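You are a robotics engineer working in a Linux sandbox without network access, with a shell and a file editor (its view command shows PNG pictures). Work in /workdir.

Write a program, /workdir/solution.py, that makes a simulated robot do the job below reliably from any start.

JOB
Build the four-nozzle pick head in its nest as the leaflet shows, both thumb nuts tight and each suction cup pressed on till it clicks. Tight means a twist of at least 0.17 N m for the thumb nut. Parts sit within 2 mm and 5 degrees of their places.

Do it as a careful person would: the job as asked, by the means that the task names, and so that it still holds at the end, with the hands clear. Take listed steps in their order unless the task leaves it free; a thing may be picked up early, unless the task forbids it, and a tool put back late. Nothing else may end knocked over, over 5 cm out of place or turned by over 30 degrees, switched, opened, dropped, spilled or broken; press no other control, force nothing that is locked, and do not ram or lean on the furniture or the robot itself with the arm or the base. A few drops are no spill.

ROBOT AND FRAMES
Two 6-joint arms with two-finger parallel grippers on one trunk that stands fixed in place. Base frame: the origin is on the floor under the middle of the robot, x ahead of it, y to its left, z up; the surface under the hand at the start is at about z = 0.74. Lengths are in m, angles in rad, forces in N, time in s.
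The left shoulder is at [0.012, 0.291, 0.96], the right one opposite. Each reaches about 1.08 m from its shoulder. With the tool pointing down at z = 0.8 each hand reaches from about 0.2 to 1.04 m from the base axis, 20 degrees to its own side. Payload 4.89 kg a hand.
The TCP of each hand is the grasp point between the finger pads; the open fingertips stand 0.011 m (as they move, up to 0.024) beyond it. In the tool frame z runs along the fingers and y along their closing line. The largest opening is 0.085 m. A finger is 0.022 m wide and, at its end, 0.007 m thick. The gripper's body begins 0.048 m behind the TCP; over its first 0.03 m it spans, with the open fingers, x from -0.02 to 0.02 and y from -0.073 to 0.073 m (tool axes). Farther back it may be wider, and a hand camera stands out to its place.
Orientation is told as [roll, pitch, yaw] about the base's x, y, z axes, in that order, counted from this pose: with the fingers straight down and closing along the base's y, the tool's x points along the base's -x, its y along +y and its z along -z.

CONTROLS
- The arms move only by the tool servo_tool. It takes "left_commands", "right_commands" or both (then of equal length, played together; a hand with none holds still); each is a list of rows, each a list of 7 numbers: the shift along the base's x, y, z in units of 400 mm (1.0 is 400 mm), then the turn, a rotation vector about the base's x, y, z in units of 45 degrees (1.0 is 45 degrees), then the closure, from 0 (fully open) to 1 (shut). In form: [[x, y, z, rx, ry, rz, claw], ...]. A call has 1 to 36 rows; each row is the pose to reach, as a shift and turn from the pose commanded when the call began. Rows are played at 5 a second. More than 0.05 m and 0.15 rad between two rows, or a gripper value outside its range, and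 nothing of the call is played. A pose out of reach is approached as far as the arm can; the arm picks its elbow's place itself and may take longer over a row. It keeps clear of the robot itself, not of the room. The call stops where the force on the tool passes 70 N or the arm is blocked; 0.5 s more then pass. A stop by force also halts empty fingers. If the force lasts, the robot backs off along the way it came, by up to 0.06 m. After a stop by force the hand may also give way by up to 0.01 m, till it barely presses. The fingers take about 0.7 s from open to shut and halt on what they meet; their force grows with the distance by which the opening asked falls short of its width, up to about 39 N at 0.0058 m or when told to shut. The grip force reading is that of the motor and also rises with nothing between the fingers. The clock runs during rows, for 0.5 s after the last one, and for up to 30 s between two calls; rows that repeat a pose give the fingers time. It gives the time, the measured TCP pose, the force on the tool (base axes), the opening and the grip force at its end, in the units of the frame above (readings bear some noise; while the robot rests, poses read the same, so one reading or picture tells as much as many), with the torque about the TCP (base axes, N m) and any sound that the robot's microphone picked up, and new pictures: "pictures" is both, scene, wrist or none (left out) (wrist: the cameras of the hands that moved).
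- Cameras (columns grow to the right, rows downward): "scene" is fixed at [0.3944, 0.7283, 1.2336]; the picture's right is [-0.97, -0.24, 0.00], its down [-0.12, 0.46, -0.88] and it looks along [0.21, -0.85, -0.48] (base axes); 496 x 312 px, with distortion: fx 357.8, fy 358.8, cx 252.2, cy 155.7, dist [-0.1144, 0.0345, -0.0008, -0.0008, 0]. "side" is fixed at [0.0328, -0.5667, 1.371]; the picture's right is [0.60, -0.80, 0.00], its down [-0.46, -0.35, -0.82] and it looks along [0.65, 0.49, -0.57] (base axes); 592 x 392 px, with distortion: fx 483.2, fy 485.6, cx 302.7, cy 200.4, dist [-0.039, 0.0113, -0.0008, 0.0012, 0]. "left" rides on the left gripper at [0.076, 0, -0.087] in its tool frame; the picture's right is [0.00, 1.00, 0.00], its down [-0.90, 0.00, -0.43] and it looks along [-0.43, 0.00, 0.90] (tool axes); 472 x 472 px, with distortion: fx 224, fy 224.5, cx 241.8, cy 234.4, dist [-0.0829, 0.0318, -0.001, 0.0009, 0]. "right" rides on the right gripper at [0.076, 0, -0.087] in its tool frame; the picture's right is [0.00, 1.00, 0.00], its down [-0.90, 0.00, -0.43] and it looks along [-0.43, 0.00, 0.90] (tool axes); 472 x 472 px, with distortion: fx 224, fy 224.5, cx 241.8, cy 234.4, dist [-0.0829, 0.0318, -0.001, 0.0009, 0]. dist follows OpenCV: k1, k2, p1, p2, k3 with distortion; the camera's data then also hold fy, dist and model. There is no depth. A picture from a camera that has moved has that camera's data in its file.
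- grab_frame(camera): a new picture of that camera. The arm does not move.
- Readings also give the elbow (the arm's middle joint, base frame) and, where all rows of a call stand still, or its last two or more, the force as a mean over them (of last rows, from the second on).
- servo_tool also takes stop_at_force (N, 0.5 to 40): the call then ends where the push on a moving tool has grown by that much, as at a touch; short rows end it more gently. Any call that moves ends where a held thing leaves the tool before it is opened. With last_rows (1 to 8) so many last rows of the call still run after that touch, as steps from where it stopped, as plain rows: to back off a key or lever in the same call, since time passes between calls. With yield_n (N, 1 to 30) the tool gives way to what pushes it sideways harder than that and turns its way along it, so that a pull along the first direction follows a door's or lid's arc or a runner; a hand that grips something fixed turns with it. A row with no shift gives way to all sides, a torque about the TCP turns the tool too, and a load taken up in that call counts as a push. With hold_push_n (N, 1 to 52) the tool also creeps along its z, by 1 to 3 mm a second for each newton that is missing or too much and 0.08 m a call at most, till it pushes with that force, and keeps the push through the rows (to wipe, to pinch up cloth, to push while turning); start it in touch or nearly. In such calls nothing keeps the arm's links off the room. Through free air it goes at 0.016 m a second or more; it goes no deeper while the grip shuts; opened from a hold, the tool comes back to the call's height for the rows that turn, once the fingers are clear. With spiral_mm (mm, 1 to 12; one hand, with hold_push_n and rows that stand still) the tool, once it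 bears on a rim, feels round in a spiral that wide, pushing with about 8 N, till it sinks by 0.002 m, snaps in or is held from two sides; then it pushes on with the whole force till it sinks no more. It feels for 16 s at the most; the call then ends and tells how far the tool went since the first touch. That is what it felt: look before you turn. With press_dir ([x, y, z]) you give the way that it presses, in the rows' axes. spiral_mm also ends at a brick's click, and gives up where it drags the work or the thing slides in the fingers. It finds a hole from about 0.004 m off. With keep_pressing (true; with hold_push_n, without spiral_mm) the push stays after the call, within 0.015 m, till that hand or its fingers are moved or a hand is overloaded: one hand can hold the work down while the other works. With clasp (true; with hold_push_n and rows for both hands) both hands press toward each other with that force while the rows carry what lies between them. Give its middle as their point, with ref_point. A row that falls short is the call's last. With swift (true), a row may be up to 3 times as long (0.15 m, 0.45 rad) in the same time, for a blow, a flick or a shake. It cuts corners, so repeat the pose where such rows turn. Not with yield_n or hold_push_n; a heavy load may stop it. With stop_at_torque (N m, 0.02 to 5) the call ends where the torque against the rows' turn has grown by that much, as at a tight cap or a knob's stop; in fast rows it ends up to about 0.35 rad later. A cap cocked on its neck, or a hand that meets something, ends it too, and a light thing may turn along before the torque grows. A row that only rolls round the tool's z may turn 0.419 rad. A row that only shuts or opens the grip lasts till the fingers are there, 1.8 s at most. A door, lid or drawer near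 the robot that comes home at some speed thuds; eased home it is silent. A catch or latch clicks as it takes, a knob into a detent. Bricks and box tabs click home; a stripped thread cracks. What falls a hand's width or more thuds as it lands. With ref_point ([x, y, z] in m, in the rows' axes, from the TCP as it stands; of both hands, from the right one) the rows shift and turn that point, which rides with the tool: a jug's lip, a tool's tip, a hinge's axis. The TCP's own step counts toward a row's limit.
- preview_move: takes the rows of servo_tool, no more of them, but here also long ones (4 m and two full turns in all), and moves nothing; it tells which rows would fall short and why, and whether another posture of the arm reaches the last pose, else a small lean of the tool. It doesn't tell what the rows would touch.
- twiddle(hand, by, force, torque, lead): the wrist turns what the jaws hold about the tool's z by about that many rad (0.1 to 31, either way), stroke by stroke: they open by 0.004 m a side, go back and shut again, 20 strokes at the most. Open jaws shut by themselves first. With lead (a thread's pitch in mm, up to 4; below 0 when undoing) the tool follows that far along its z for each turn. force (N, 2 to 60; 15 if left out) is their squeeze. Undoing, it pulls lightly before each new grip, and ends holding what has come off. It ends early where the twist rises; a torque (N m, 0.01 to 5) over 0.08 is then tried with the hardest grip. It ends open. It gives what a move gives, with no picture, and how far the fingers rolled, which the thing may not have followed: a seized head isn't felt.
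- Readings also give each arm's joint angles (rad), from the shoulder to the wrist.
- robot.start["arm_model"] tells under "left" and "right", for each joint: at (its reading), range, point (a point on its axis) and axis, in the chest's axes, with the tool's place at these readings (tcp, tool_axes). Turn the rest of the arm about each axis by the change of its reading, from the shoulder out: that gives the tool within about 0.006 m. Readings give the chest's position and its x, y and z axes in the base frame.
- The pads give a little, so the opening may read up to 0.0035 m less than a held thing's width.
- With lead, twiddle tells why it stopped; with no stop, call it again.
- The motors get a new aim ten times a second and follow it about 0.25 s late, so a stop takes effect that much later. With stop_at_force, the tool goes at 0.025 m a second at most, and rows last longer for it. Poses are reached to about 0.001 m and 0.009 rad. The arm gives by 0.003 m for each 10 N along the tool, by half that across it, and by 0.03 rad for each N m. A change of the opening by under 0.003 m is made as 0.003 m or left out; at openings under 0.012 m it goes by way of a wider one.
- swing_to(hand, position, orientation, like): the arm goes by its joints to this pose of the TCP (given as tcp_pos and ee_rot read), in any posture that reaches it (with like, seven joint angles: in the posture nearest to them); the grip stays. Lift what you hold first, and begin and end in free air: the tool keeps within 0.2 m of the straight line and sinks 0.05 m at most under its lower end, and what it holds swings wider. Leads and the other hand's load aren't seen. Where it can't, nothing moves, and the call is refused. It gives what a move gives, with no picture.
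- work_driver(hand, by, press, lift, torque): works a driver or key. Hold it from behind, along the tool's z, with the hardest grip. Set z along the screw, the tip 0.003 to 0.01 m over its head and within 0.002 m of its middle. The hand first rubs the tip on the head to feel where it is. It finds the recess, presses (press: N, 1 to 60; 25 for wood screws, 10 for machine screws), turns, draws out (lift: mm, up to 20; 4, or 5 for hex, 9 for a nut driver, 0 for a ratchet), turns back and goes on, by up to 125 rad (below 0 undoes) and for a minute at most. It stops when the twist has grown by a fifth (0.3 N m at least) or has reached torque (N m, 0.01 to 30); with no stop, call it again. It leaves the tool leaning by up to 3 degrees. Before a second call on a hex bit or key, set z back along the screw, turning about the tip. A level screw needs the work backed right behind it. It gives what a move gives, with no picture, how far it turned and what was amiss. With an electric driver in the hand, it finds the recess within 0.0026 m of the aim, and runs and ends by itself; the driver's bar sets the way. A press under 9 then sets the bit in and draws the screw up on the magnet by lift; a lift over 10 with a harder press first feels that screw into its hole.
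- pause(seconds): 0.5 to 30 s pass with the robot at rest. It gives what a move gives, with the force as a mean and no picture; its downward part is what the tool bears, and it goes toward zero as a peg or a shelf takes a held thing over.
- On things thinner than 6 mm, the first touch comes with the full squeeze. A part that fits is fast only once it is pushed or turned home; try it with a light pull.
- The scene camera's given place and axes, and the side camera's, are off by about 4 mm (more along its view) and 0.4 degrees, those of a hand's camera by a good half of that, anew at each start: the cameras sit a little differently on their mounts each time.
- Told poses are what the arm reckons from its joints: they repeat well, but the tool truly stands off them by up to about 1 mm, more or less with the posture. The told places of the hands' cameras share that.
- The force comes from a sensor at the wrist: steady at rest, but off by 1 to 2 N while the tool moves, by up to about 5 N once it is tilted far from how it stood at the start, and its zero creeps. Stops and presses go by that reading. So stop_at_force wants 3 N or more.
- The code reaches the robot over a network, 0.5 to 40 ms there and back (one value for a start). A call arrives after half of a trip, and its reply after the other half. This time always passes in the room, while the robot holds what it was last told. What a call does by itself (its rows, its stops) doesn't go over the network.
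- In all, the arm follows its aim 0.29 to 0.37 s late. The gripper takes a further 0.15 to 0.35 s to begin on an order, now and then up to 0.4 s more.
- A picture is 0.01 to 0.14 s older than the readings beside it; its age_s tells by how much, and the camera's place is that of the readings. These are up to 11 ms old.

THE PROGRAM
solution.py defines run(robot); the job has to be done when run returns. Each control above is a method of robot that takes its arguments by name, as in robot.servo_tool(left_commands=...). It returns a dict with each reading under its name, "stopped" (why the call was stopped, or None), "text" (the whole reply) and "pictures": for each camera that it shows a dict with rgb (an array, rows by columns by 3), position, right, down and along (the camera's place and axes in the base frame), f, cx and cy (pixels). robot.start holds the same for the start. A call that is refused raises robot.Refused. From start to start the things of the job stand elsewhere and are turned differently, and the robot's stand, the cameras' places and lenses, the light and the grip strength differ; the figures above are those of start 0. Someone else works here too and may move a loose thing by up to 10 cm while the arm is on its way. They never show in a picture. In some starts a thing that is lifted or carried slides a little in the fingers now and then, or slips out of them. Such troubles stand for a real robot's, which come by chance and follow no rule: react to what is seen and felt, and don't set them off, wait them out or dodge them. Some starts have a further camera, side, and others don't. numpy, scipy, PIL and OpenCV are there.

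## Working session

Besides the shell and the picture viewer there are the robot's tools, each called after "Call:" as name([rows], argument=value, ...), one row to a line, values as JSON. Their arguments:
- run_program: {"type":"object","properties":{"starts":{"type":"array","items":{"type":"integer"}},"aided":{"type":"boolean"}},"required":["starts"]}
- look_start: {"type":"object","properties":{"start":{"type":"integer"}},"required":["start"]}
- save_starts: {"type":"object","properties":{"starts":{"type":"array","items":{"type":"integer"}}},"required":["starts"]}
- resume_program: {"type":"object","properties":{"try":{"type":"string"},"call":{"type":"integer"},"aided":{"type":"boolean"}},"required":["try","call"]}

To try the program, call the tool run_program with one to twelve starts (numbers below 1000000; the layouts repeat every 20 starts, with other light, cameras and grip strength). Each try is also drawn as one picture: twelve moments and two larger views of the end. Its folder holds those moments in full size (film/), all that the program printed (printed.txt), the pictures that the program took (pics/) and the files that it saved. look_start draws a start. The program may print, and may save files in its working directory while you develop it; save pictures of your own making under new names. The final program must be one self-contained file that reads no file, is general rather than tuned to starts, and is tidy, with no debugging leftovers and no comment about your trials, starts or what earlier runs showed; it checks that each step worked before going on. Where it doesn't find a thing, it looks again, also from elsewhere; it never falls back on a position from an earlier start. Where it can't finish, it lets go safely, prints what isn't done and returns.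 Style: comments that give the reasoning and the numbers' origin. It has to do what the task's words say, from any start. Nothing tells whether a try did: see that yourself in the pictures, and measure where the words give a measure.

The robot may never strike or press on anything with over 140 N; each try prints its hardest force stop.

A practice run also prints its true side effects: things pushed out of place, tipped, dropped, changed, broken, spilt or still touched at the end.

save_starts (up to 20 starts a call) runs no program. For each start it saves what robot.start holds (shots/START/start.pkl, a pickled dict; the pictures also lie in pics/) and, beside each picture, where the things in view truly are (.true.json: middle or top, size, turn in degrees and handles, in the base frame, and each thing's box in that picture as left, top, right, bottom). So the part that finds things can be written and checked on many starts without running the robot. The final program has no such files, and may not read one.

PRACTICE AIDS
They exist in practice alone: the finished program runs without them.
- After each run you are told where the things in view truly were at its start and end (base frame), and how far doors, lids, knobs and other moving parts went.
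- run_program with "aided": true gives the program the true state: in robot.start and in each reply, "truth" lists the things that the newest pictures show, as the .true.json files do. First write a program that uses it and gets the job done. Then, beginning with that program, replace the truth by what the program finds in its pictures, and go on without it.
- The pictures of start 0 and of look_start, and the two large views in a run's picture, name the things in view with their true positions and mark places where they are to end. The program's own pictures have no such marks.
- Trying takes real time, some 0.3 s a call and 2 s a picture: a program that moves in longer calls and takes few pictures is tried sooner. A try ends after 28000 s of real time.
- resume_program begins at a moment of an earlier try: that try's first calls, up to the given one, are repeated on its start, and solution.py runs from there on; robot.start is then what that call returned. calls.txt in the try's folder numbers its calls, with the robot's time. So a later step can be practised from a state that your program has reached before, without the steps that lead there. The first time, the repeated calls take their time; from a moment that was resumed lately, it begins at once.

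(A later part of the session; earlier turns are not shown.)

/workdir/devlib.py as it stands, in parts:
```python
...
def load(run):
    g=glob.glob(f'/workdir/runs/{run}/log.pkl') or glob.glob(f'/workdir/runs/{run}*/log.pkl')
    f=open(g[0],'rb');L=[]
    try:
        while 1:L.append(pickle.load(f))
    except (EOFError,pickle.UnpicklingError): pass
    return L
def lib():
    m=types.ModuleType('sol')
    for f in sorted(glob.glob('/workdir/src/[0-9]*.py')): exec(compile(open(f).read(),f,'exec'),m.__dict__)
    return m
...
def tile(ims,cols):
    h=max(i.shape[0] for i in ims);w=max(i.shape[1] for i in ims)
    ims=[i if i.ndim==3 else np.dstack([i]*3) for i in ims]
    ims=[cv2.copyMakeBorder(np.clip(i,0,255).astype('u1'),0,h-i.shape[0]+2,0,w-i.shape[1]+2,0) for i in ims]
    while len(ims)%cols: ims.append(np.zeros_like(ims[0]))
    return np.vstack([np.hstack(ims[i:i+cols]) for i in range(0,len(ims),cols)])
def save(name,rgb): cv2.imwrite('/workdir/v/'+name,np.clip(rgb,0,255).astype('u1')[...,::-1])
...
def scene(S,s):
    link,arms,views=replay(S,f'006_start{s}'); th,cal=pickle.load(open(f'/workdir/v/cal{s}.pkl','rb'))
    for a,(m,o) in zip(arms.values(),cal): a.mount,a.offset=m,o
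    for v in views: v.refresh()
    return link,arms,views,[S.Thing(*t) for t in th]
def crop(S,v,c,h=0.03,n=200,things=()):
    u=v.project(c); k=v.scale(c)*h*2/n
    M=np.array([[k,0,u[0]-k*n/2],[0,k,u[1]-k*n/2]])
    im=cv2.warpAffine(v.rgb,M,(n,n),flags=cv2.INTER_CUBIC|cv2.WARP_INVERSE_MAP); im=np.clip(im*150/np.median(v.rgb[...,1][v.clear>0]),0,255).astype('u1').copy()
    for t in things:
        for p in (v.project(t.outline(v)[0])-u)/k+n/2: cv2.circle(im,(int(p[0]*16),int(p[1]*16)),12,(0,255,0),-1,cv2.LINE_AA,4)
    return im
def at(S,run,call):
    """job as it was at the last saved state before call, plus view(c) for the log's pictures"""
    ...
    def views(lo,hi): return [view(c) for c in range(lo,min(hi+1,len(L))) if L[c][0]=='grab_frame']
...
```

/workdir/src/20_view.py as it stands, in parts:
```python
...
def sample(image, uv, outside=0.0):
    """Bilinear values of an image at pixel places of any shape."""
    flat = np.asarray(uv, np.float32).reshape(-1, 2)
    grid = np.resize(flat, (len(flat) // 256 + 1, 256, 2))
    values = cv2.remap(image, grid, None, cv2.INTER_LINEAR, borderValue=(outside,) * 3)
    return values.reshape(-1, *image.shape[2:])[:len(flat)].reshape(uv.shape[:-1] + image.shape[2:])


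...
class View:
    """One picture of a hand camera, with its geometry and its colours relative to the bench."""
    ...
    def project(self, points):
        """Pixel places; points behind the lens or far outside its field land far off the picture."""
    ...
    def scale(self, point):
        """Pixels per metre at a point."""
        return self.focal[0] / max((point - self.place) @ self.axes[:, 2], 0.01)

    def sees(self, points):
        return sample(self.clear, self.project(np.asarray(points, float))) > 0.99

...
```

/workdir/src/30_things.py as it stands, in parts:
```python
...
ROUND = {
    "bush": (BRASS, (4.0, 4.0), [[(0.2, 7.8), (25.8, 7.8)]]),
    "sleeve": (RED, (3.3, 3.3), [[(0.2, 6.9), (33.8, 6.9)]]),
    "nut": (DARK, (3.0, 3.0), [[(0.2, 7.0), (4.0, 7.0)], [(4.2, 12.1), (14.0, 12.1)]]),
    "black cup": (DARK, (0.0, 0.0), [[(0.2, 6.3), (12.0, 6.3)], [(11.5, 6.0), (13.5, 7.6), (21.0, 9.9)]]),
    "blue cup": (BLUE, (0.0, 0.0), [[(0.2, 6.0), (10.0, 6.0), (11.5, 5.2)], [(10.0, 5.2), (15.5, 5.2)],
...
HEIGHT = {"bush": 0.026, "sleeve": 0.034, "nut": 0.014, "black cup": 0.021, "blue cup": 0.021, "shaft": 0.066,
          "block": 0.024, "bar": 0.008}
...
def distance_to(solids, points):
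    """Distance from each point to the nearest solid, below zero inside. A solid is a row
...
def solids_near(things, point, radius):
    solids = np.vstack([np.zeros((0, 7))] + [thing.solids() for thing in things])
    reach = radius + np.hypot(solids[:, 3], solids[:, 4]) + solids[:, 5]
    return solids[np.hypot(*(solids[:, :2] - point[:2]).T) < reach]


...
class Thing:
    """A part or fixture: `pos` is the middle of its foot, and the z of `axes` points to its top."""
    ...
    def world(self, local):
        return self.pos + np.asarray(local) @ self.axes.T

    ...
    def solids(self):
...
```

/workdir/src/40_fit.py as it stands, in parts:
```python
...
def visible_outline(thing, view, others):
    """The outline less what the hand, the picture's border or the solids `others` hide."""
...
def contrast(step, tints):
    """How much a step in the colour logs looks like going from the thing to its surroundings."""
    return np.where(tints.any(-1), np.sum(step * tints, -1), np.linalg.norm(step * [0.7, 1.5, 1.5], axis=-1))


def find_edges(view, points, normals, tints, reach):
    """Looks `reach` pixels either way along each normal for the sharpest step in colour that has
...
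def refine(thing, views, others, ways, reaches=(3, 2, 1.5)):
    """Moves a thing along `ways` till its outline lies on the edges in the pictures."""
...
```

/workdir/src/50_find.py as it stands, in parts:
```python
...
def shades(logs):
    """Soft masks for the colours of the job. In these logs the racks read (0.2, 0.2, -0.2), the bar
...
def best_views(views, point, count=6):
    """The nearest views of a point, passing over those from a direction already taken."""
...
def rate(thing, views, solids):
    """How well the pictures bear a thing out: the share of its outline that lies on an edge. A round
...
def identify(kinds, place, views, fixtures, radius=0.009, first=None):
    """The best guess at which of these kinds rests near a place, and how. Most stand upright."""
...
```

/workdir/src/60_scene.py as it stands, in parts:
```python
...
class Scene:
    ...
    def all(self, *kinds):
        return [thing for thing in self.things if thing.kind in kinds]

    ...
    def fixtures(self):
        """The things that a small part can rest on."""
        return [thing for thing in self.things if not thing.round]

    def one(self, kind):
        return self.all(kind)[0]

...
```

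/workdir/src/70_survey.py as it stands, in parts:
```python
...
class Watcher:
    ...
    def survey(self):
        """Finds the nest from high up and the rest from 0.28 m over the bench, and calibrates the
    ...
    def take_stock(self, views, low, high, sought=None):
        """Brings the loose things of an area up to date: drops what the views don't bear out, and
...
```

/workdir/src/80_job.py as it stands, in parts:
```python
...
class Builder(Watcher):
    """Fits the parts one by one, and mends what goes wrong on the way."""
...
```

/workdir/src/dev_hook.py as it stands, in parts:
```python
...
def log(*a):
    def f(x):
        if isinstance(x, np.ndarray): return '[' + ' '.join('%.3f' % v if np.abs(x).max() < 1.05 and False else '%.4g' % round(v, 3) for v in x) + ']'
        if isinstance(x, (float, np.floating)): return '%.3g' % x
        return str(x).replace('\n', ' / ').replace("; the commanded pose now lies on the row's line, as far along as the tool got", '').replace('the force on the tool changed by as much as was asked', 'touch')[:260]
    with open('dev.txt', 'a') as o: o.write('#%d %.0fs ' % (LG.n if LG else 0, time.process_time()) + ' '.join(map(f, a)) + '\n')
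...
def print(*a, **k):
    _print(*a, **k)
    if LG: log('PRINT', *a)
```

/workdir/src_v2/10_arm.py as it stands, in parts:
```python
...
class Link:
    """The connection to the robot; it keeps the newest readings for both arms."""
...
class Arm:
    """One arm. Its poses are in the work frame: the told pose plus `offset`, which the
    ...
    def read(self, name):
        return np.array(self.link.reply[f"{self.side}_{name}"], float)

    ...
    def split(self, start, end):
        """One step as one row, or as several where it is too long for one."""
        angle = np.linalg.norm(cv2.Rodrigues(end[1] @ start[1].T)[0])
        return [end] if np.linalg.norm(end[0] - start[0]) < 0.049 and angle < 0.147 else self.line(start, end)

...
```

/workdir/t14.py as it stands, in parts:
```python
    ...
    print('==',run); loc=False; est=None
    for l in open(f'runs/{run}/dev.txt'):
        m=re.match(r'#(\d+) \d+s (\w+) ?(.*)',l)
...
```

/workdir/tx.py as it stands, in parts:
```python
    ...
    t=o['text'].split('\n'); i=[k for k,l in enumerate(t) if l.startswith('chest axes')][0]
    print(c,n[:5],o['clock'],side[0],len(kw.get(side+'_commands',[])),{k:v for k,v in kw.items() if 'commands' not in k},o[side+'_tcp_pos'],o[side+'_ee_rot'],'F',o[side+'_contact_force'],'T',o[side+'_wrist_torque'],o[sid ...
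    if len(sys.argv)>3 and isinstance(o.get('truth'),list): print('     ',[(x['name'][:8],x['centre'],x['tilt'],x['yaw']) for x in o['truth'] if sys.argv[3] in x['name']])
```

View /workdir/runs/014_start30/film.png

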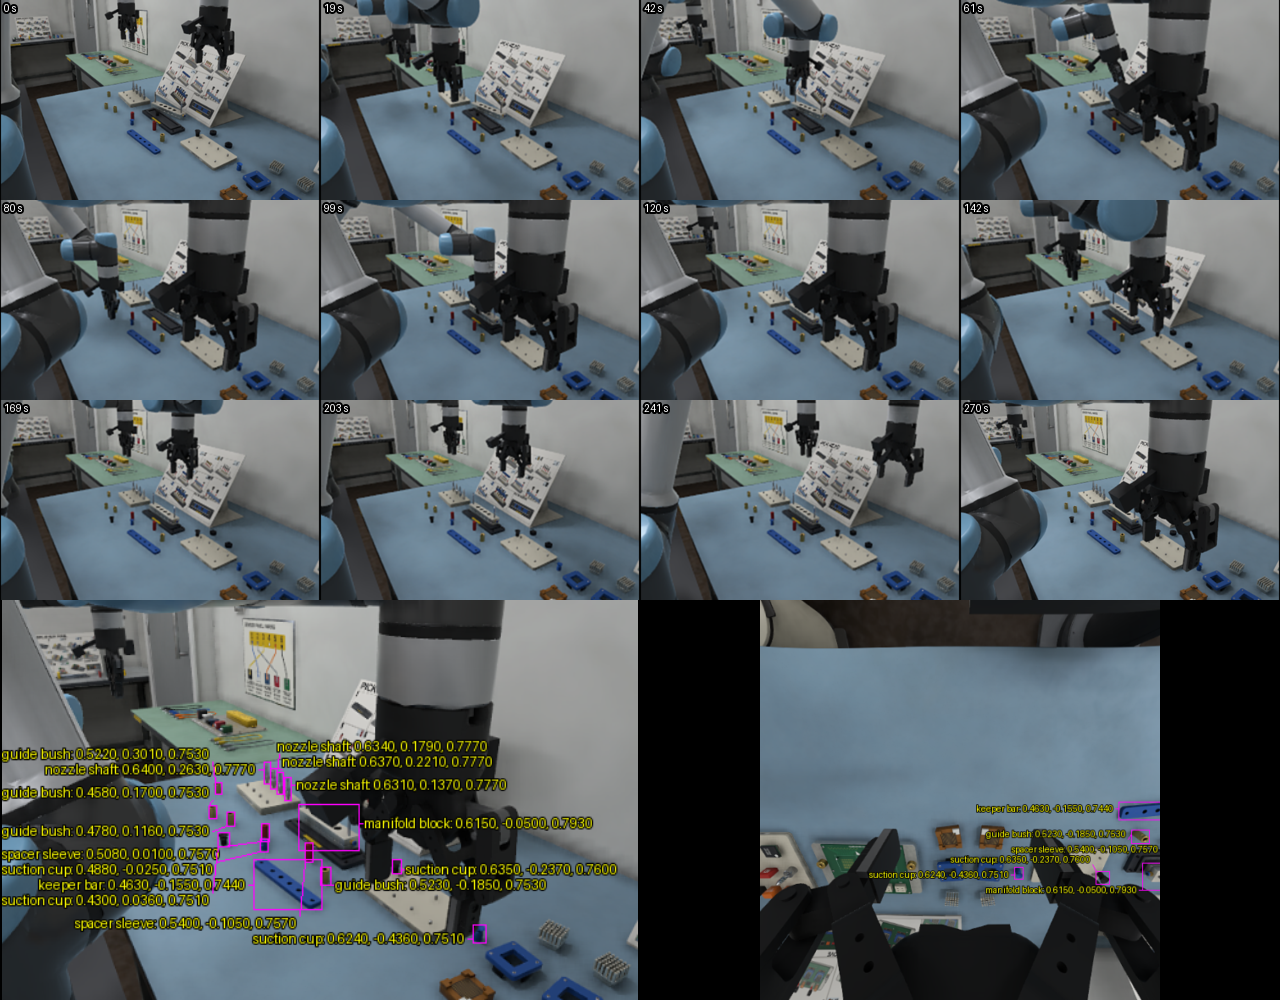

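```bash
cd /workdir && cat pv.py; grep -A14 "STEP 17" runs/014_start35/dev.txt | cut -c1-150; echo; cut -c1-150 runs/014_start1009/dev.txt | sed -n 2,22p; echo; grep -A12 "STEP 11" runs/014_start1012/dev.txt | cut -c1-150;  echo; grep -A40 "STEP 5" runs/014_start1019/dev.txt | grep -v "follow\|seated\|grip\|tap \["| cut -c1-150;
```

```text
# pv.py run scale cols call...   -> v/a.png of pictures from a run's log
from devlib import *
import sys
L=load(sys.argv[1]); k=float(sys.argv[2]); ims=[]
calls=[]
for a in sys.argv[4:]:
    if '-' in a: lo,hi=map(int,a.split('-')); calls+=[c for c in range(lo,hi+1) if L[c][0]=='grab_frame']
    else: calls.append(int(a))
for c in calls:
    n,kw,o=L[c]; im=cv2.resize(o['pictures'][kw['camera']]['rgb'][::-1,::-1],None,fx=k,fy=k,interpolation=cv2.INTER_CUBIC).copy()
    cv2.putText(im,'%d %s'%(c,kw['camera']),(4,16),0,0.55,(255,255,0),1); ims.append(im)
save('a.png',tile(ims,int(sys.argv[3])))
#344 38s ==== STEP 17 blue cup 344
#348 39s inspect blue cup [0.643 0.015 0.746] [0.998 -0.051 0.027] 0.81
#348 40s ASIDE blue cup [0.643 0.015 0.746] [0.998 -0.051 0.027] -> [0.505 0.025 0.748] [0 -1 0]
#351 41s hover blue cup right [0.045 -0.028 0] 0.143
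#351 41s PRINT the blue cup is not where it was; trying again
#359 43s ASIDE blue cup [0.643 0.015 0.746] [0.999 -0.028 0.027] -> [0.505 0.025 0.748] [0 -1 0]
#362 43s hover blue cup right [0.091 0.12 0] 0.215
#362 43s PRINT the blue cup is not where it was; trying again
#370 45s ASIDE blue cup [0.643 0.015 0.746] [0.999 -0.023 0.027] -> [0.505 0.025 0.748] [0 -1 0]
#373 45s hover blue cup right [0.251 0.066 0] 0.247
#373 45s PRINT the blue cup is not where it was; trying again
#381 47s ASIDE blue cup [0.643 0.015 0.746] [0.999 -0.036 0.027] -> [0.505 0.025 0.748] [0 -1 0]
#384 47s hover blue cup right [0.038 0.115 0] 0.13
#384 47s PRINT the blue cup is not where it was; trying again
#392 49s ASIDE blue cup [0.643 0.015 0.746] [0.999 -0.031 0.027] -> [0.505 0.025 0.748] [0 -1 0]

#49 14s ==== STEP 0 block 49
#52 14s hover block left [0.441 -0.494 0] 0.948
#54 14s grip [-0.21 0.305 0.373] 34
#57 14s SABOTAGE block 5 7 [0.655 0.038 0.818]
#58 14s PRINT sabotage; trying again
#68 33s ASIDE blue cup [0.667 0.144 0.74] [0 0 1] -> [0.43 -0.03 0.74] [0 0 1]
#71 33s hover blue cup left [-0.112 0.138 0] 0.598
#73 33s grip [0.157 -0.381 -0.003] 14.8
#76 33s SABOTAGE blue cup 6 14 [0.646 0.128 0.856]
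#77 33s PRINT sabotage; trying again
#91 42s inspect blue cup [0.649 0.134 0.747] [-0.029 0.997 0.065] 0.794
#99 52s PRINT there is no way to take the blue cup; trying again
#107 62s PRINT there is no way to take the blue cup; trying again
#115 72s PRINT there is no way to take the blue cup; trying again
#123 81s PRINT there is no way to take the blue cup; trying again
#131 93s PRINT there is no way to take the blue cup; trying again
#139 103s PRINT there is no way to take the blue cup; trying again
#147 112s PRINT there is no way to take the blue cup; trying again
#149 112s PRINT left 18 cpu 112 clock 279

#178 28s ==== STEP 11 bar 178
#182 29s hover bar left [0.205 0.12 0] 0.945
#184 29s grip [-0.004 0.198 0.54] 25.9
#187 29s SABOTAGE bar 4 14 [0.58 0.016 0.799]
#188 29s PRINT sabotage; trying again
#200 29s hover bar left [0.28 0.22 0] 0.963
#202 29s grip [0.107 -0.188 0.24] 25.9
#205 29s SABOTAGE bar 13 14 [0.751 -0.009 0.867]
#206 29s PRINT sabotage; trying again
#211 30s seated bar [0.15 0.08 0.07 0.14 0.17 0.18 0.13 0.09 0.08 0.11]
#325 46s PRINT left 7 cpu 46 clock 467

#154 27s ==== STEP 5 shaft 154
#157 28s hover shaft left [0 0 0] 0.586
#164 28s ==== STEP 6 shaft 164
#167 28s hover shaft left [0 0 0] 0.697
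#174 28s ==== STEP 7 shaft 174
#177 28s hover shaft left [0 0 0] 0.728
#182 28s SABOTAGE shaft 9 16 [0.717 0.031 0.91]
#183 28s PRINT sabotage; trying again
#195 95s hover shaft left [0 0 0] 0.701
#200 95s SABOTAGE shaft 15 18 [0.705 -0.023 0.911]
#201 95s PRINT sabotage; trying again
#206 95s ==== STEP 8 shaft 206
#210 96s inspect shaft [0.68 -0.074 0.756] [0 0 1] 0.543
#213 96s hover shaft left [0 0 0] 0.448
#216 96s PRINT the fingers missed the shaft; trying again
#230 171s inspect shaft [0.748 0.082 0.739] [0.446 -0.866 0.227] 0.598
#233 172s hover shaft left [-0.049 0.124 0] 0.529
#236 172s PRINT the fingers missed the shaft; trying again
#248 237s inspect shaft [0.747 0.098 0.75] [0.417 -0.9 -0.125] 0.602
#252 245s inspect black cup [0.777 0.058 0.748] [0.168 0.971 0.167] 0.733
#260 253s PRINT there is no way to take the black cup; trying again
#268 262s PRINT there is no way to take the black cup; trying again
#276 271s PRINT there is no way to take the black cup; trying again
#284 280s PRINT there is no way to take the black cup; trying again
#292 289s PRINT there is no way to take the black cup; trying again
#300 302s PRINT there is no way to take the black cup; trying again
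#308 311s PRINT there is no way to take the black cup; trying again
#310 311s PRINT left 10 cpu 311 clock 582
```

```bash
cd /workdir && cat > pc.py <<'EOF'
# pc.py half n cols  run:lo-hi:x,y,z ...  -> v/a.png crops round a point
from devlib import *
import sys
S=lib(); ims=[]
for a in sys.argv[4:]:
    run,r,p=a.split(':'); lo,hi=map(int,r.split('-')); job,views,L=at(S,run,lo); p=np.array(list(map(float,p.split(','))))
    for v in views(lo,hi):
        if v.sees(p) or lo==hi:
            im=crop(S,v,p,float(sys.argv[1]),int(sys.argv[2])); cv2.putText(im,'%s %d'%(run[9:],v.call),(4,14),0,0.45,(255,255,0),1); ims.append(im)
    del L
save('a.png',tile(ims,int(sys.argv[3])))
EOF
python3 pc.py 0.07 240 6 014_start35:345-351:0.653,0.015,0.747 014_start1009:80-91:0.649,0.145,0.747 014_start1012:207-219:0.693,-0.012,0.753 014_start1019:222-233:0.759,0.07,0.748 014_start1018:50-54:0.645,-0.088,0.761
```

```text
(no output)
```

View /workdir/v/a.png

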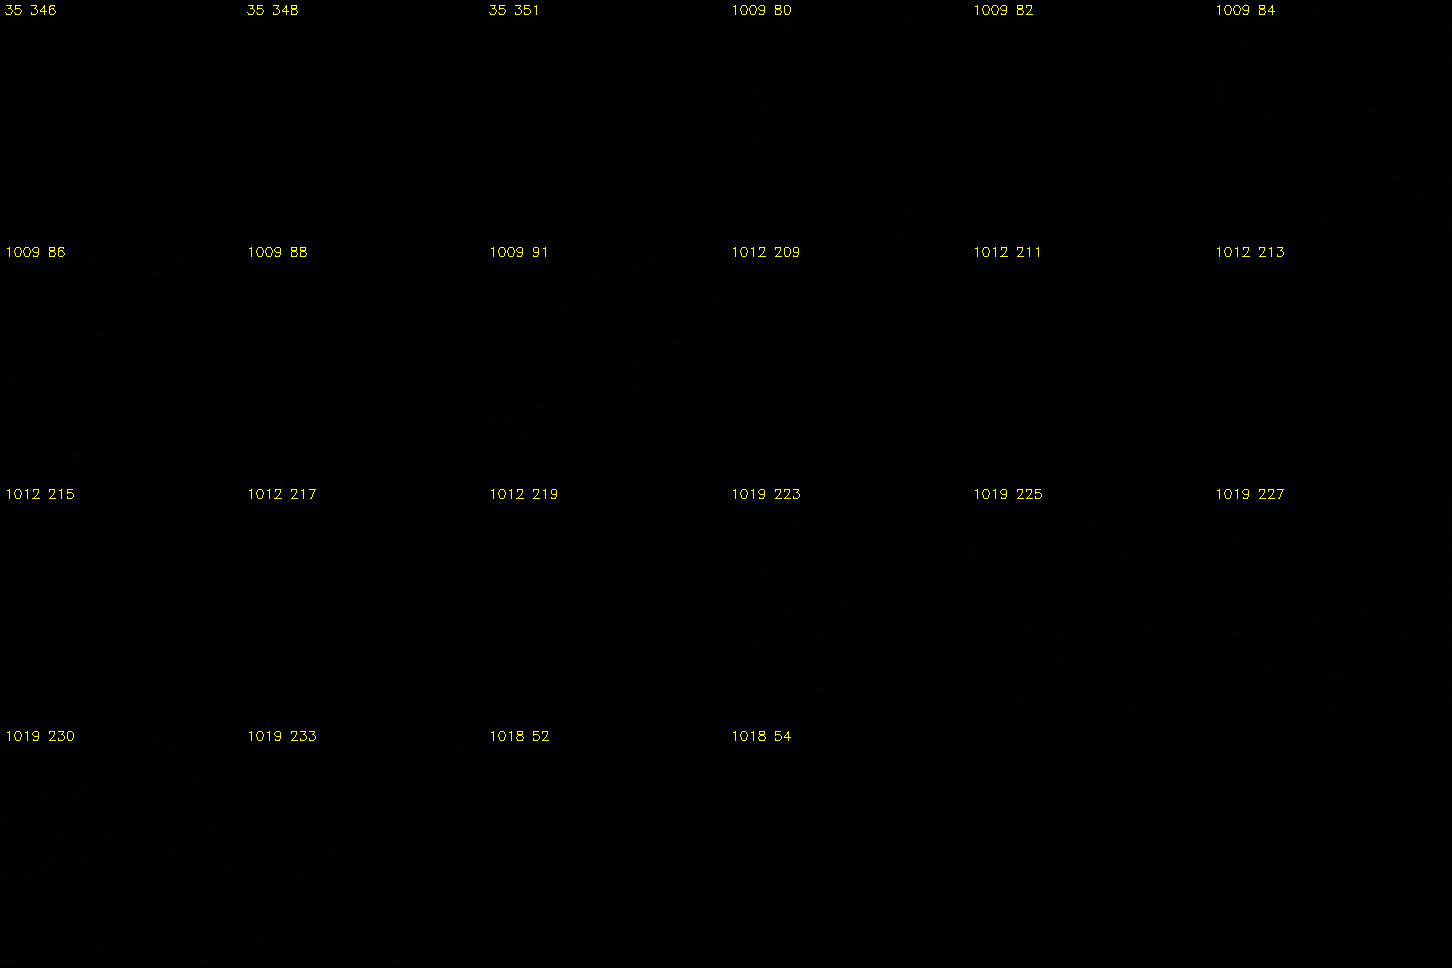

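```bash
cd /workdir && sed -i "s/im=cv2.warpAffine(v.rgb,M/im=cv2.warpAffine(v.rgb.astype('f4'),M/" devlib.py && python3 pc.py 0.07 240 6 014_start35:345-351:0.653,0.015,0.747 014_start1009:82-91:0.649,0.145,0.747 014_start1012:213-219:0.693,-0.012,0.753 014_start1019:225-233:0.759,0.07,0.748 014_start1018:50-54:0.645,-0.088,0.761
```

```text
(no output)
```

View /workdir/v/a.png

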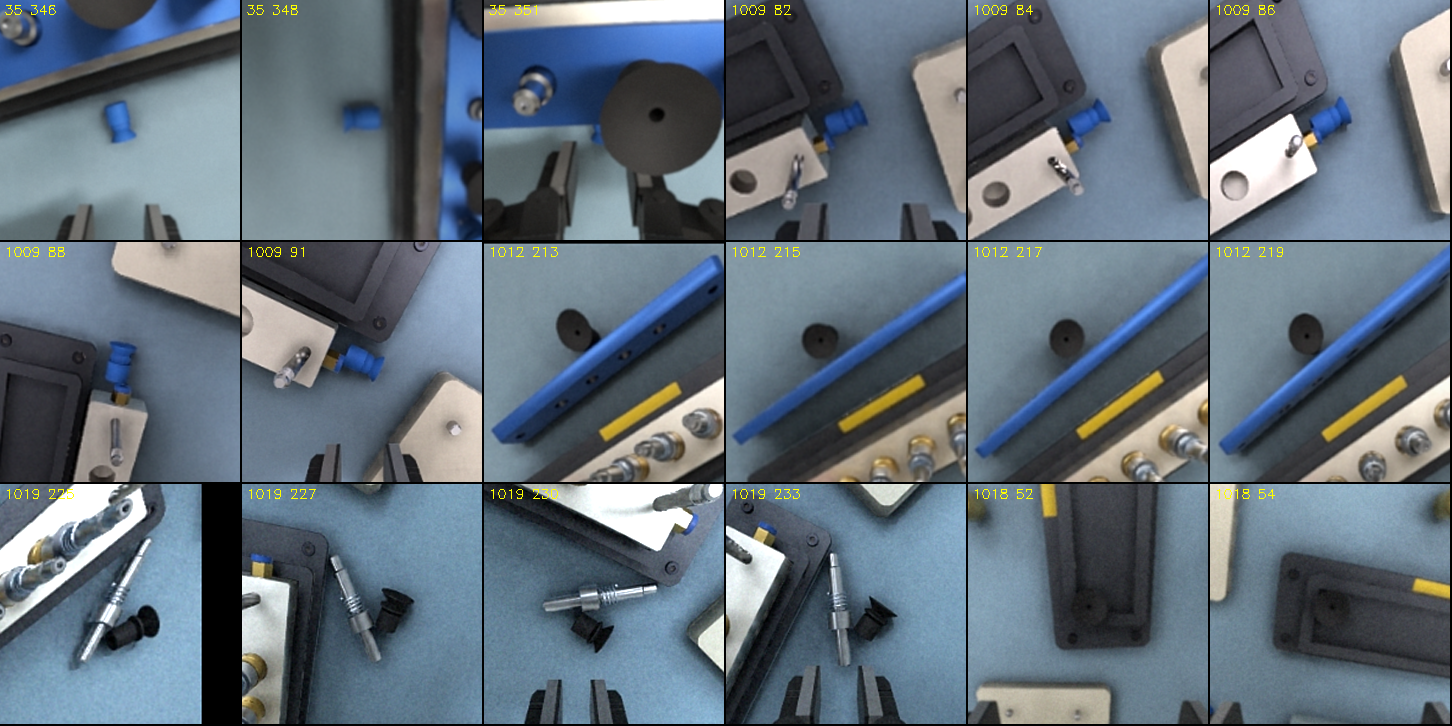

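```bash
cd /workdir && cat > t16.py <<'EOF'
# every drop: hand place, where things truly went
from devlib import *
import re,sys
for run in sys.argv[1:]:
    L=load(run); lines=open(f'runs/{run}/dev.txt').read().split('\n'); kind=None
    def tr(lo,hi):
        d={}
        for c in range(lo,min(hi,len(L))):
            t=L[c][2].get('truth')
            if L[c][0]=='grab_frame' and isinstance(t,list):
                for x in t: d[x.get('id') or (x['name'],tuple(np.round(x['centre'],2)))]=x
        return list(d.values())
    for i,l in enumerate(lines):
        m=re.match(r'#(\d+) \d+s hover (.*?) (left|right)',l)
        if m: kind,side,c0=m[2],m[3],int(m[1])
        m=re.match(r'#(\d+) \d+s PRINT (sabotage|.*left the tool|.*slipped)',l)
        if m:
            c=int(m[1]); p=np.array(L[c][2][side+'_tcp_pos']); p0=np.array(L[c0][2][side+'_tcp_pos'])
            before=tr(max(c-60,0),c); after=tr(c,c+16); key={'block':'block','bar':'bar'}.get(kind,kind.split()[-1])
            new=[x for x in after if key in x['name'] and np.hypot(*(np.array(x['centre'])-p)[:2])<0.2]
            new=[x for x in new if all(np.linalg.norm(np.subtract(x['centre'],y['centre']))>0.002 for y in before if y['name']==x['name'])] or new
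            new=sorted(new,key=lambda x:np.hypot(*(np.array(x['centre'])-p)[:2]))[:1]
            print(run[4:],c,kind,'SAB' if 'sab' in m[2] else re.findall(r'row \d+',l),'z%.0f went %.0f'%(p[2]*1000-740,1000*np.hypot(*(p-p0)[:2])),[(x['centre'],'d%.0f'%(1000*np.hypot(*(np.array(x['centre'])-p)[:2])),x.get('tilt')) for x in new])
print(L[60][2].get('truth') and L[60][2]['truth'][0], [o['truth'][0] for n,k,o in L[1:6] if n=='grab_frame'][0])
EOF
python3 t16.py 013_start1 013_start9 014_start22 014_start35 014_start30 014_start33 014_start1009 014_start1011 014_start1012 014_start1019
```

```text
Traceback (most recent call last):
  File "/workdir/t16.py", line 18, in <module>
    c=int(m[1]); p=np.array(L[c][2][side+'_tcp_pos']); p0=np.array(L[c0][2][side+'_tcp_pos'])
                                                                   ~~~~~~~~^^^^^^^^^^^^^^^^^
KeyError: 'left_tcp_pos'
```

```bash
cd /workdir && sed -i "s/L\[c0\]\[2\]/L[c0-1][2]/" t16.py && python3 t16.py 013_start1 013_start9 014_start22 014_start35 014_start30 014_start33 014_start1009 014_start1011 014_start1012 014_start1019
```

```text
start1 139 bush ['row 8'] z100 went 167 [([0.526, 0.061, 0.748], 'd81', 90)]
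start1 297 sleeve ['row 5'] z82 went 72 [([0.395, -0.113, 0.747], 'd55', 90)]
start9 112 bush ['row 9'] z75 went 183 [([0.573, 0.322, 0.753], 'd88', 0)]
start22 75 bush ['row 4'] z70 went 53 [([0.522, 0.27, 0.753], 'd49', 0)]
start22 90 bush ['row 10'] z118 went 209 [([0.579, 0.131, 0.748], 'd65', 90)]
start22 251 nut ['row 4'] z49 went 46 []
start35 76 bush ['row 5'] z67 went 69 [([0.418, 0.125, 0.748], 'd136', 90)]
start35 149 bush ['row 20'] z44 went 41 [([0.421, 0.119, 0.753], 'd24', 0)]
start35 227 sleeve ['row 8'] z94 went 153 [([0.501, -0.318, 0.757], 'd119', 0)]
start35 262 nut ['row 9'] z70 went 192 []
start30 65 block ['row 6'] z62 went 86 [([0.615, -0.05, 0.793], 'd25', 0)]
start33 177 bar ['row 5'] z71 went 9 [([0.527, -0.037, 0.744], 'd9', 0)]
start1009 58 block SAB z78 went 103 [([0.655, 0.038, 0.777], 'd1', 0)]
start1009 77 blue cup SAB z115 went 26 [([0.649, 0.145, 0.747], 'd17', 87)]
start1011 58 block SAB z65 went 0 [([0.846, 0.023, 0.777], 'd1', 0)]
start1011 77 block SAB z70 went 113 [([0.755, 0.09, 0.787], 'd0', 0)]
start1011 91 bush SAB z87 went 15 [([0.802, 0.076, 0.748], 'd17', 90)]
start1011 169 bush SAB z53 went 1 [([0.611, -0.025, 0.753], 'd1', 0)]
start1011 217 shaft SAB z140 went 276 [([0.756, 0.078, 0.797], 'd1', 0)]
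start1011 231 shaft SAB z157 went 344 [([0.755, 0.052, 0.797], 'd1', 0)]
start1011 246 sleeve SAB z90 went 19 [([0.825, 0.152, 0.757], 'd1', 0)]
start1011 277 sleeve SAB z119 went 121 [([0.63, 0.071, 0.747], 'd79', 90)]
start1011 320 bar SAB z125 went 201 [([0.707, 0.126, 0.744], 'd5', 0)]
start1012 128 shaft SAB z171 went 227 [([0.755, 0.003, 0.797], 'd0', 0)]
start1012 162 sleeve SAB z138 went 59 [([0.755, 0.065, 0.791], 'd1', 0)]
start1012 188 bar SAB z59 went 27 [([0.58, 0.015, 0.744], 'd1', 0)]
start1012 206 bar SAB z127 went 172 [([0.693, -0.012, 0.753], 'd58', 90)]
start1019 58 block SAB z48 went 0 [([0.824, -0.041, 0.777], 'd10', 0)]
start1019 77 block SAB z70 went 26 [([0.796, -0.034, 0.777], 'd3', 0)]
start1019 135 bush SAB z53 went 25 [([0.597, 0.198, 0.753], 'd1', 0)]
start1019 183 shaft SAB z170 went 206 [([0.756, 0.065, 0.748], 'd51', 90)]
start1019 201 shaft SAB z171 went 303 [([0.705, -0.023, 0.797], 'd0', 0)]
{'name': 'manifold block', 'centre': [0.824, -0.041, 0.777], 'size': [0.186, 0.034, 0.074], 'yaw': -89.0, 'tilt': 0, 'foot_top_z': [0.74, 0.814]} {'name': 'manifold block', 'centre': [0.834, -0.042, 0.777], 'size': [0.186, 0.034, 0.074], 'yaw': -94.0, 'tilt': 0, 'foot_top_z': [0.74, 0.814]}
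```

```bash
cd /workdir && cat >> devlib.py <<'EOF'
class Rob:
    def __init__(s,run):
        s.f=open(f'/workdir/runs/{run}/log.pkl','rb'); s.start=pickle.load(s.f)[2]
    def __getattr__(s,n):
        def f(**kw):
            m,k,o=pickle.load(s.f); assert m==n,(m,n); return o
        return f
def surveyed(S,run):
    """job after calibration (before the parts are sought) and the survey's views"""
    S.log=lambda *a:None; job=S.Builder(Rob(run)); got=[]
    class Stop(Exception): pass
    def ts(views,*a): got.append(views); raise Stop
    job.take_stock=ts
    try: job.survey()
    except Stop: pass
    del job.take_stock
    return job,got[0]
EOF
cat > t17.py <<'EOF'
from devlib import *
S=lib()
job,views,L=at(S,'014_start1018',50); vs=views(50,54)
t=S.Thing('black cup',[0.645,-0.0875,0.75]); sol=S.solids_near(job.scene.fixtures(),t.pos,0.1)
S.refine(t,vs,sol,S.SLIDE); print(t.pos)
ims=[]
for v in vs:
    p,n,ti=S.visible_outline(t,v,sol); sc=v.scale(t.middle); miss,found=S.find_edges(v,p,n,ti,2)
    inner,outer=(S.sample(v.logs,v.project(p)+n*by*sc) for by in(-0.002,0.0025))
    print(np.round(S.contrast(inner-outer,ti),2),found.mean(),np.round(miss,1),inner.mean(0),S.shades(inner)[S.DARK].mean(),sc)
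    c=crop(S,v,t.middle,0.03,400,[t]); c2=crop(S,v,t.middle,0.03,400); ims+=[c2*2.2,c*2.2]
save('a.png',tile(ims,4))
EOF
python3 t17.py
```

```text
[ 0.6449 -0.087   0.75  ]
[-0.08  0.07  0.25  0.32  0.2   0.13 -0.58 -0.3  -0.35 -0.32 -0.34 -0.23 -0.28 -0.17  0.   -0.07 -0.09 -0.05  0.18  0.24  0.18  0.26  0.2   0.25  0.27  0.34  0.38  0.3
  0.35  0.42  0.31  0.02 -0.16 -0.11  0.18  0.18  0.04  0.01 -0.03 -0.11 -0.1  -0.19 -0.49] 0.46511627906976744 [ 698434.1      -1.7       0.2       0.2       0.3      -0.    58295.3      -2.4      -2.       -1.4      -1.5      -1.9    9201.3      -2.4      -2.4  245988.6
      -2.2       0.8       1.        0.4       1.1       0.3      -0.4      -0.3      -0.5      -1.       -1.       -1.4      -1.1      -0.5       0.6 1162840.6
  509276.4  702406.9  278934.  -668108.1 -274288.      -14.       -2.       -1.6  318731.6  201894.4 1192992.9] [-1.3719  0.1782 -0.0823] 1.0 1478.528665992185
[ 0.34  0.41  0.43  0.43  0.45  0.41  0.43 -0.04 -0.12 -0.3  -0.61 -0.33 -0.12 -0.11 -0.13 -0.13 -0.01  0.03  0.1   0.05 -0.01 -0.3   0.35  0.46  0.45  0.47  0.33  0.13
  0.23  0.32  0.26  0.32  0.41  0.36  0.23  0.24  0.17  0.09  0.05  0.   -0.08 -0.04 -0.14] 0.5116279069767442 [ 384296.4       0.8       0.5       0.4       0.1       0.9      -0.1  299571.7 -341305.3      -2.1  585804.8 1368038.7     -10.8  701127.9 1116202.1  825205.6
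   51234.3 -269483.5       0.3  181752.  -345121.  -587039.8 -294873.        0.2       0.6       0.6      -0.4       0.7       0.4       0.1      -0.3      -0.2
      -0.4      -0.        1.1      -1.8       0.5       1.1       1.1      -2.1      -1.7      -2.1      -2.1] [-1.3276  0.1734 -0.0911] 1.0 1477.3006731506437
```

View /workdir/v/a.png

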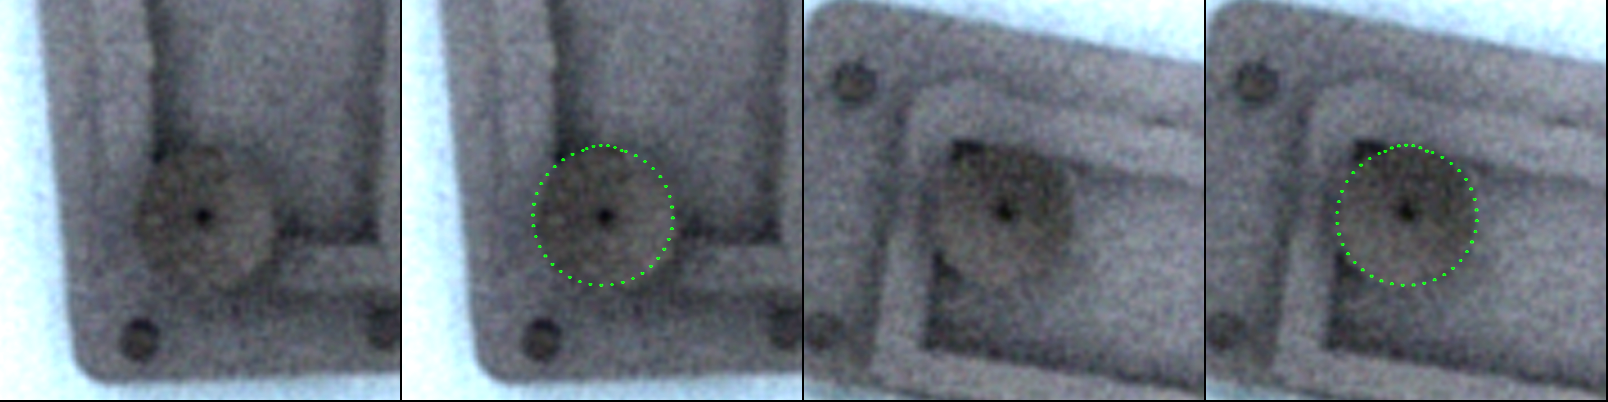

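```bash
cd /workdir && cat > t18.py <<'EOF'
from devlib import *
S=lib()
for run in sorted(glob.glob('runs/014_start*')+glob.glob('runs/013_start*')):
    run=run[5:]
    if not os.path.exists(f'runs/{run}/state_49.pkl'): continue
    st=pickle.load(open(f'runs/{run}/state_49.pkl','rb')); rob=Rob(run); link=S.Link(rob); arms=[S.Arm(link,s) for s in('left','right')]
    for a,x in zip(arms,st['arms']): a.__dict__.update(x)
    vs=[]
    for i in range(49):
        n,kw,o=pickle.load(rob.f)
        if 'clock' in o: link.reply=o
        if n=='grab_frame': vs.append(S.View(arms[kw['camera']=='right'],o['pictures'][kw['camera']]))
    th=[S.Thing(x['kind'],x['pos'],x['axes']) for x in st['things']]
    def col(P,c): 
        return np.median(np.vstack([S.sample(v.logs,v.project(P)) for v in S.best_views(vs,c,4)]),0).round(2)
    o=run[4:].ljust(10); nest=th[0]
    o+=' floor%s'%col(nest.world([[x,y,0.01] for x in np.linspace(-.07,.07,20) for y in(-.006,0,.006)]),nest.pos)
    for t in th:
        if t.kind in('nut','black cup') and t.upright:
            o+=' %s%s%s'%(t.kind[:1],'*'*int(S.distance_to(nest.solids(),t.pos*[1,1,0])<0),col(t.world(np.vstack([S.RING*r+S.UP*(S.HEIGHT[t.kind]-.001) for r in(.005,.007)])),t.pos))
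    print(re.sub(r' +',' ',o).replace('[ ','[') if (re:=__import__('re')) else 0)
EOF
python3 t18.py
```

```text
start0 floor[-0.9 0.13 -0.03] b[-1.26 0.17 -0.09] n[-1.03 0.12 0.02] n[-1.34 0.12 0.01] b[-0.94 0.1 -0.05]
start1 floor[-0.93 0.14 -0.03] n[-1.37 0.14 0.02] b[-1.19 0.17 -0.07] n[-0.94 0.14 0.04] b*[-1.25 0.18 -0.08]
start15 floor[-0.82 0.13 -0.02] b[-1.18 0.16 -0.07] b[-1.2 0.17 -0.07] n[-1.33 0.14 0.01]
start9 floor[-0.76 0.12 -0.01] b[-1.18 0.15 -0.06] b[-1.27 0.15 -0.07] n[-1.19 0.13 0.01] n[-1.13 0.13 0.03]
start1009 floor[-0.77 0.14 -0.02] b[-1.22 0.17 -0.06] b[-1.31 0.16 -0.07] n[-1.27 0.14 0.01] n[-1.18 0.14 0.03]
start1011 floor[-0.8 0.13 -0.01] n[-1.24 0.13 0.03] b[-1.31 0.15 -0.06] n[-0.67 0.12 0.04] b[-1.23 0.15 -0.05]
start1012 floor[-0.9 0.14 -0.03] b[-1.27 0.17 -0.08] b[-1.2 0.17 -0.08] n[-1.32 0.14 0. ] n[-1.26 0.13 0.01]
start1018 floor[-0.83 0.14 -0.02] n[-1.24 0.14 0.01] b[-1.22 0.18 -0.08] n[-1.27 0.14 0.01] b*[-1.4 0.17 -0.09]
start1019 floor[-0.85 0.13 -0.02] b[-1.21 0.16 -0.07] n[-1.42 0.13 0.02] n[-1.36 0.13 0.03] b[-1.09 0.16 -0.06]
start22 floor[-0.79 0.14 -0.02] b[-1.27 0.17 -0.07] n[-1.33 0.14 0.02] n[-1.13 0.14 0.03]
start30 floor[-0.92 0.14 -0.02] b[-1.17 0.18 -0.08] n[-1.33 0.15 0.01] b*[-1.19 0.17 -0.08]
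start33 floor[-0.74 0.13 -0.01] n[-1.19 0.14 0.01] b[-1.39 0.15 -0.05] b[-1.26 0.16 -0.06] n[-1.06 0.14 0.01]
start35 floor[-0.75 0.14 -0.03] b[-1.27 0.17 -0.09] n[-1.36 0.13 0. ] b[-1.14 0.15 -0.07]
```

```bash
cd /workdir && cat > t19.py <<'EOF'
from devlib import *
import sys
S=lib()
for run in sys.argv[1:]:
    job,views=surveyed(S,run); job.take_stock(views,*job.area); sc=job.scene; nest=sc.one('nest'); fx=sc.fixtures()
    dark=[t for t in sc.all('nut','black cup')]
    on=[t for t in dark if S.distance_to(nest.solids(),t.middle*[1,1,0])<0.005]
    o=run[4:].ljust(10)
    for name,tint in(('D',S.DARK),('R',(-0.5,1.5,-1.5)),('Q',(-0.35,2,-2))):
        S.ROUND['black cup']=(tint,)+S.ROUND['black cup'][1:]
        sh=S.__dict__.setdefault('sh0',S.shades); S.shades=lambda l,t=tint:{**sh(l),t:sh(l)[S.DARK]}
        tr=[S.identify([t.kind],t.middle,views,fx).score for t in on if t.kind!='nut']
        fa=[S.identify(['black cup'],nest.world([x,y,0]),views,fx) for x in np.arange(-.099,.1,.018) for y in(-.018,0,.018)]
        fa=max([t for t in fa if all(np.linalg.norm(t.middle-p.middle)>0.02 for p in sc.things if p.round)],key=lambda t:t.score)
        off=[S.rate(t,S.best_views(views,t.middle),S.solids_near(fx,t.middle,.1)) for t in dark if t not in on and t.kind!='nut']
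        o+=' | %s true%s false %.2f%s off%s'%(name,np.round(tr,2),fa.score,'L'*int(fa.lying),np.round(off,2))
    S.ROUND['black cup']=(S.DARK,)+S.ROUND['black cup'][1:]
    print(o,flush=True)
EOF
(python3 t19.py 014_start1018 014_start30 014_start1017 > v/a.txt 2>&1 & python3 t19.py 013_start1 014_start33 014_start35 > v/b.txt 2>&1; wait; cat v/a.txt v/b.txt)
```

```text
start1018  | D true[0.44] false 0.34L off[0.89] | R true[0.5] false 0.26L off[0.89] | Q true[0.53] false 0.18 off[0.88]
start30    | D true[0.68] false 0.37L off[0.96] | R true[0.73] false 0.29L off[0.94] | Q true[0.76] false 0.22L off[0.83]
start1017  | D true[] false 0.38L off[0.94 0.93] | R true[] false 0.29L off[0.94 0.93] | Q true[] false 0.15 off[0.93 0.84]
start1     | D true[0.55] false 0.38L off[0.89] | R true[0.57] false 0.28L off[0.89] | Q true[0.6] false 0.25L off[0.89]
start33    | D true[] false 0.38L off[0.92 0.92] | R true[] false 0.28L off[0.91 0.92] | Q true[] false 0.17L off[0.68 0.81]
start35    | D true[] false 0.25 off[0.9  0.87] | R true[] false 0.26L off[0.9  0.87] | Q true[] false 0.22L off[0.85 0.87]
```

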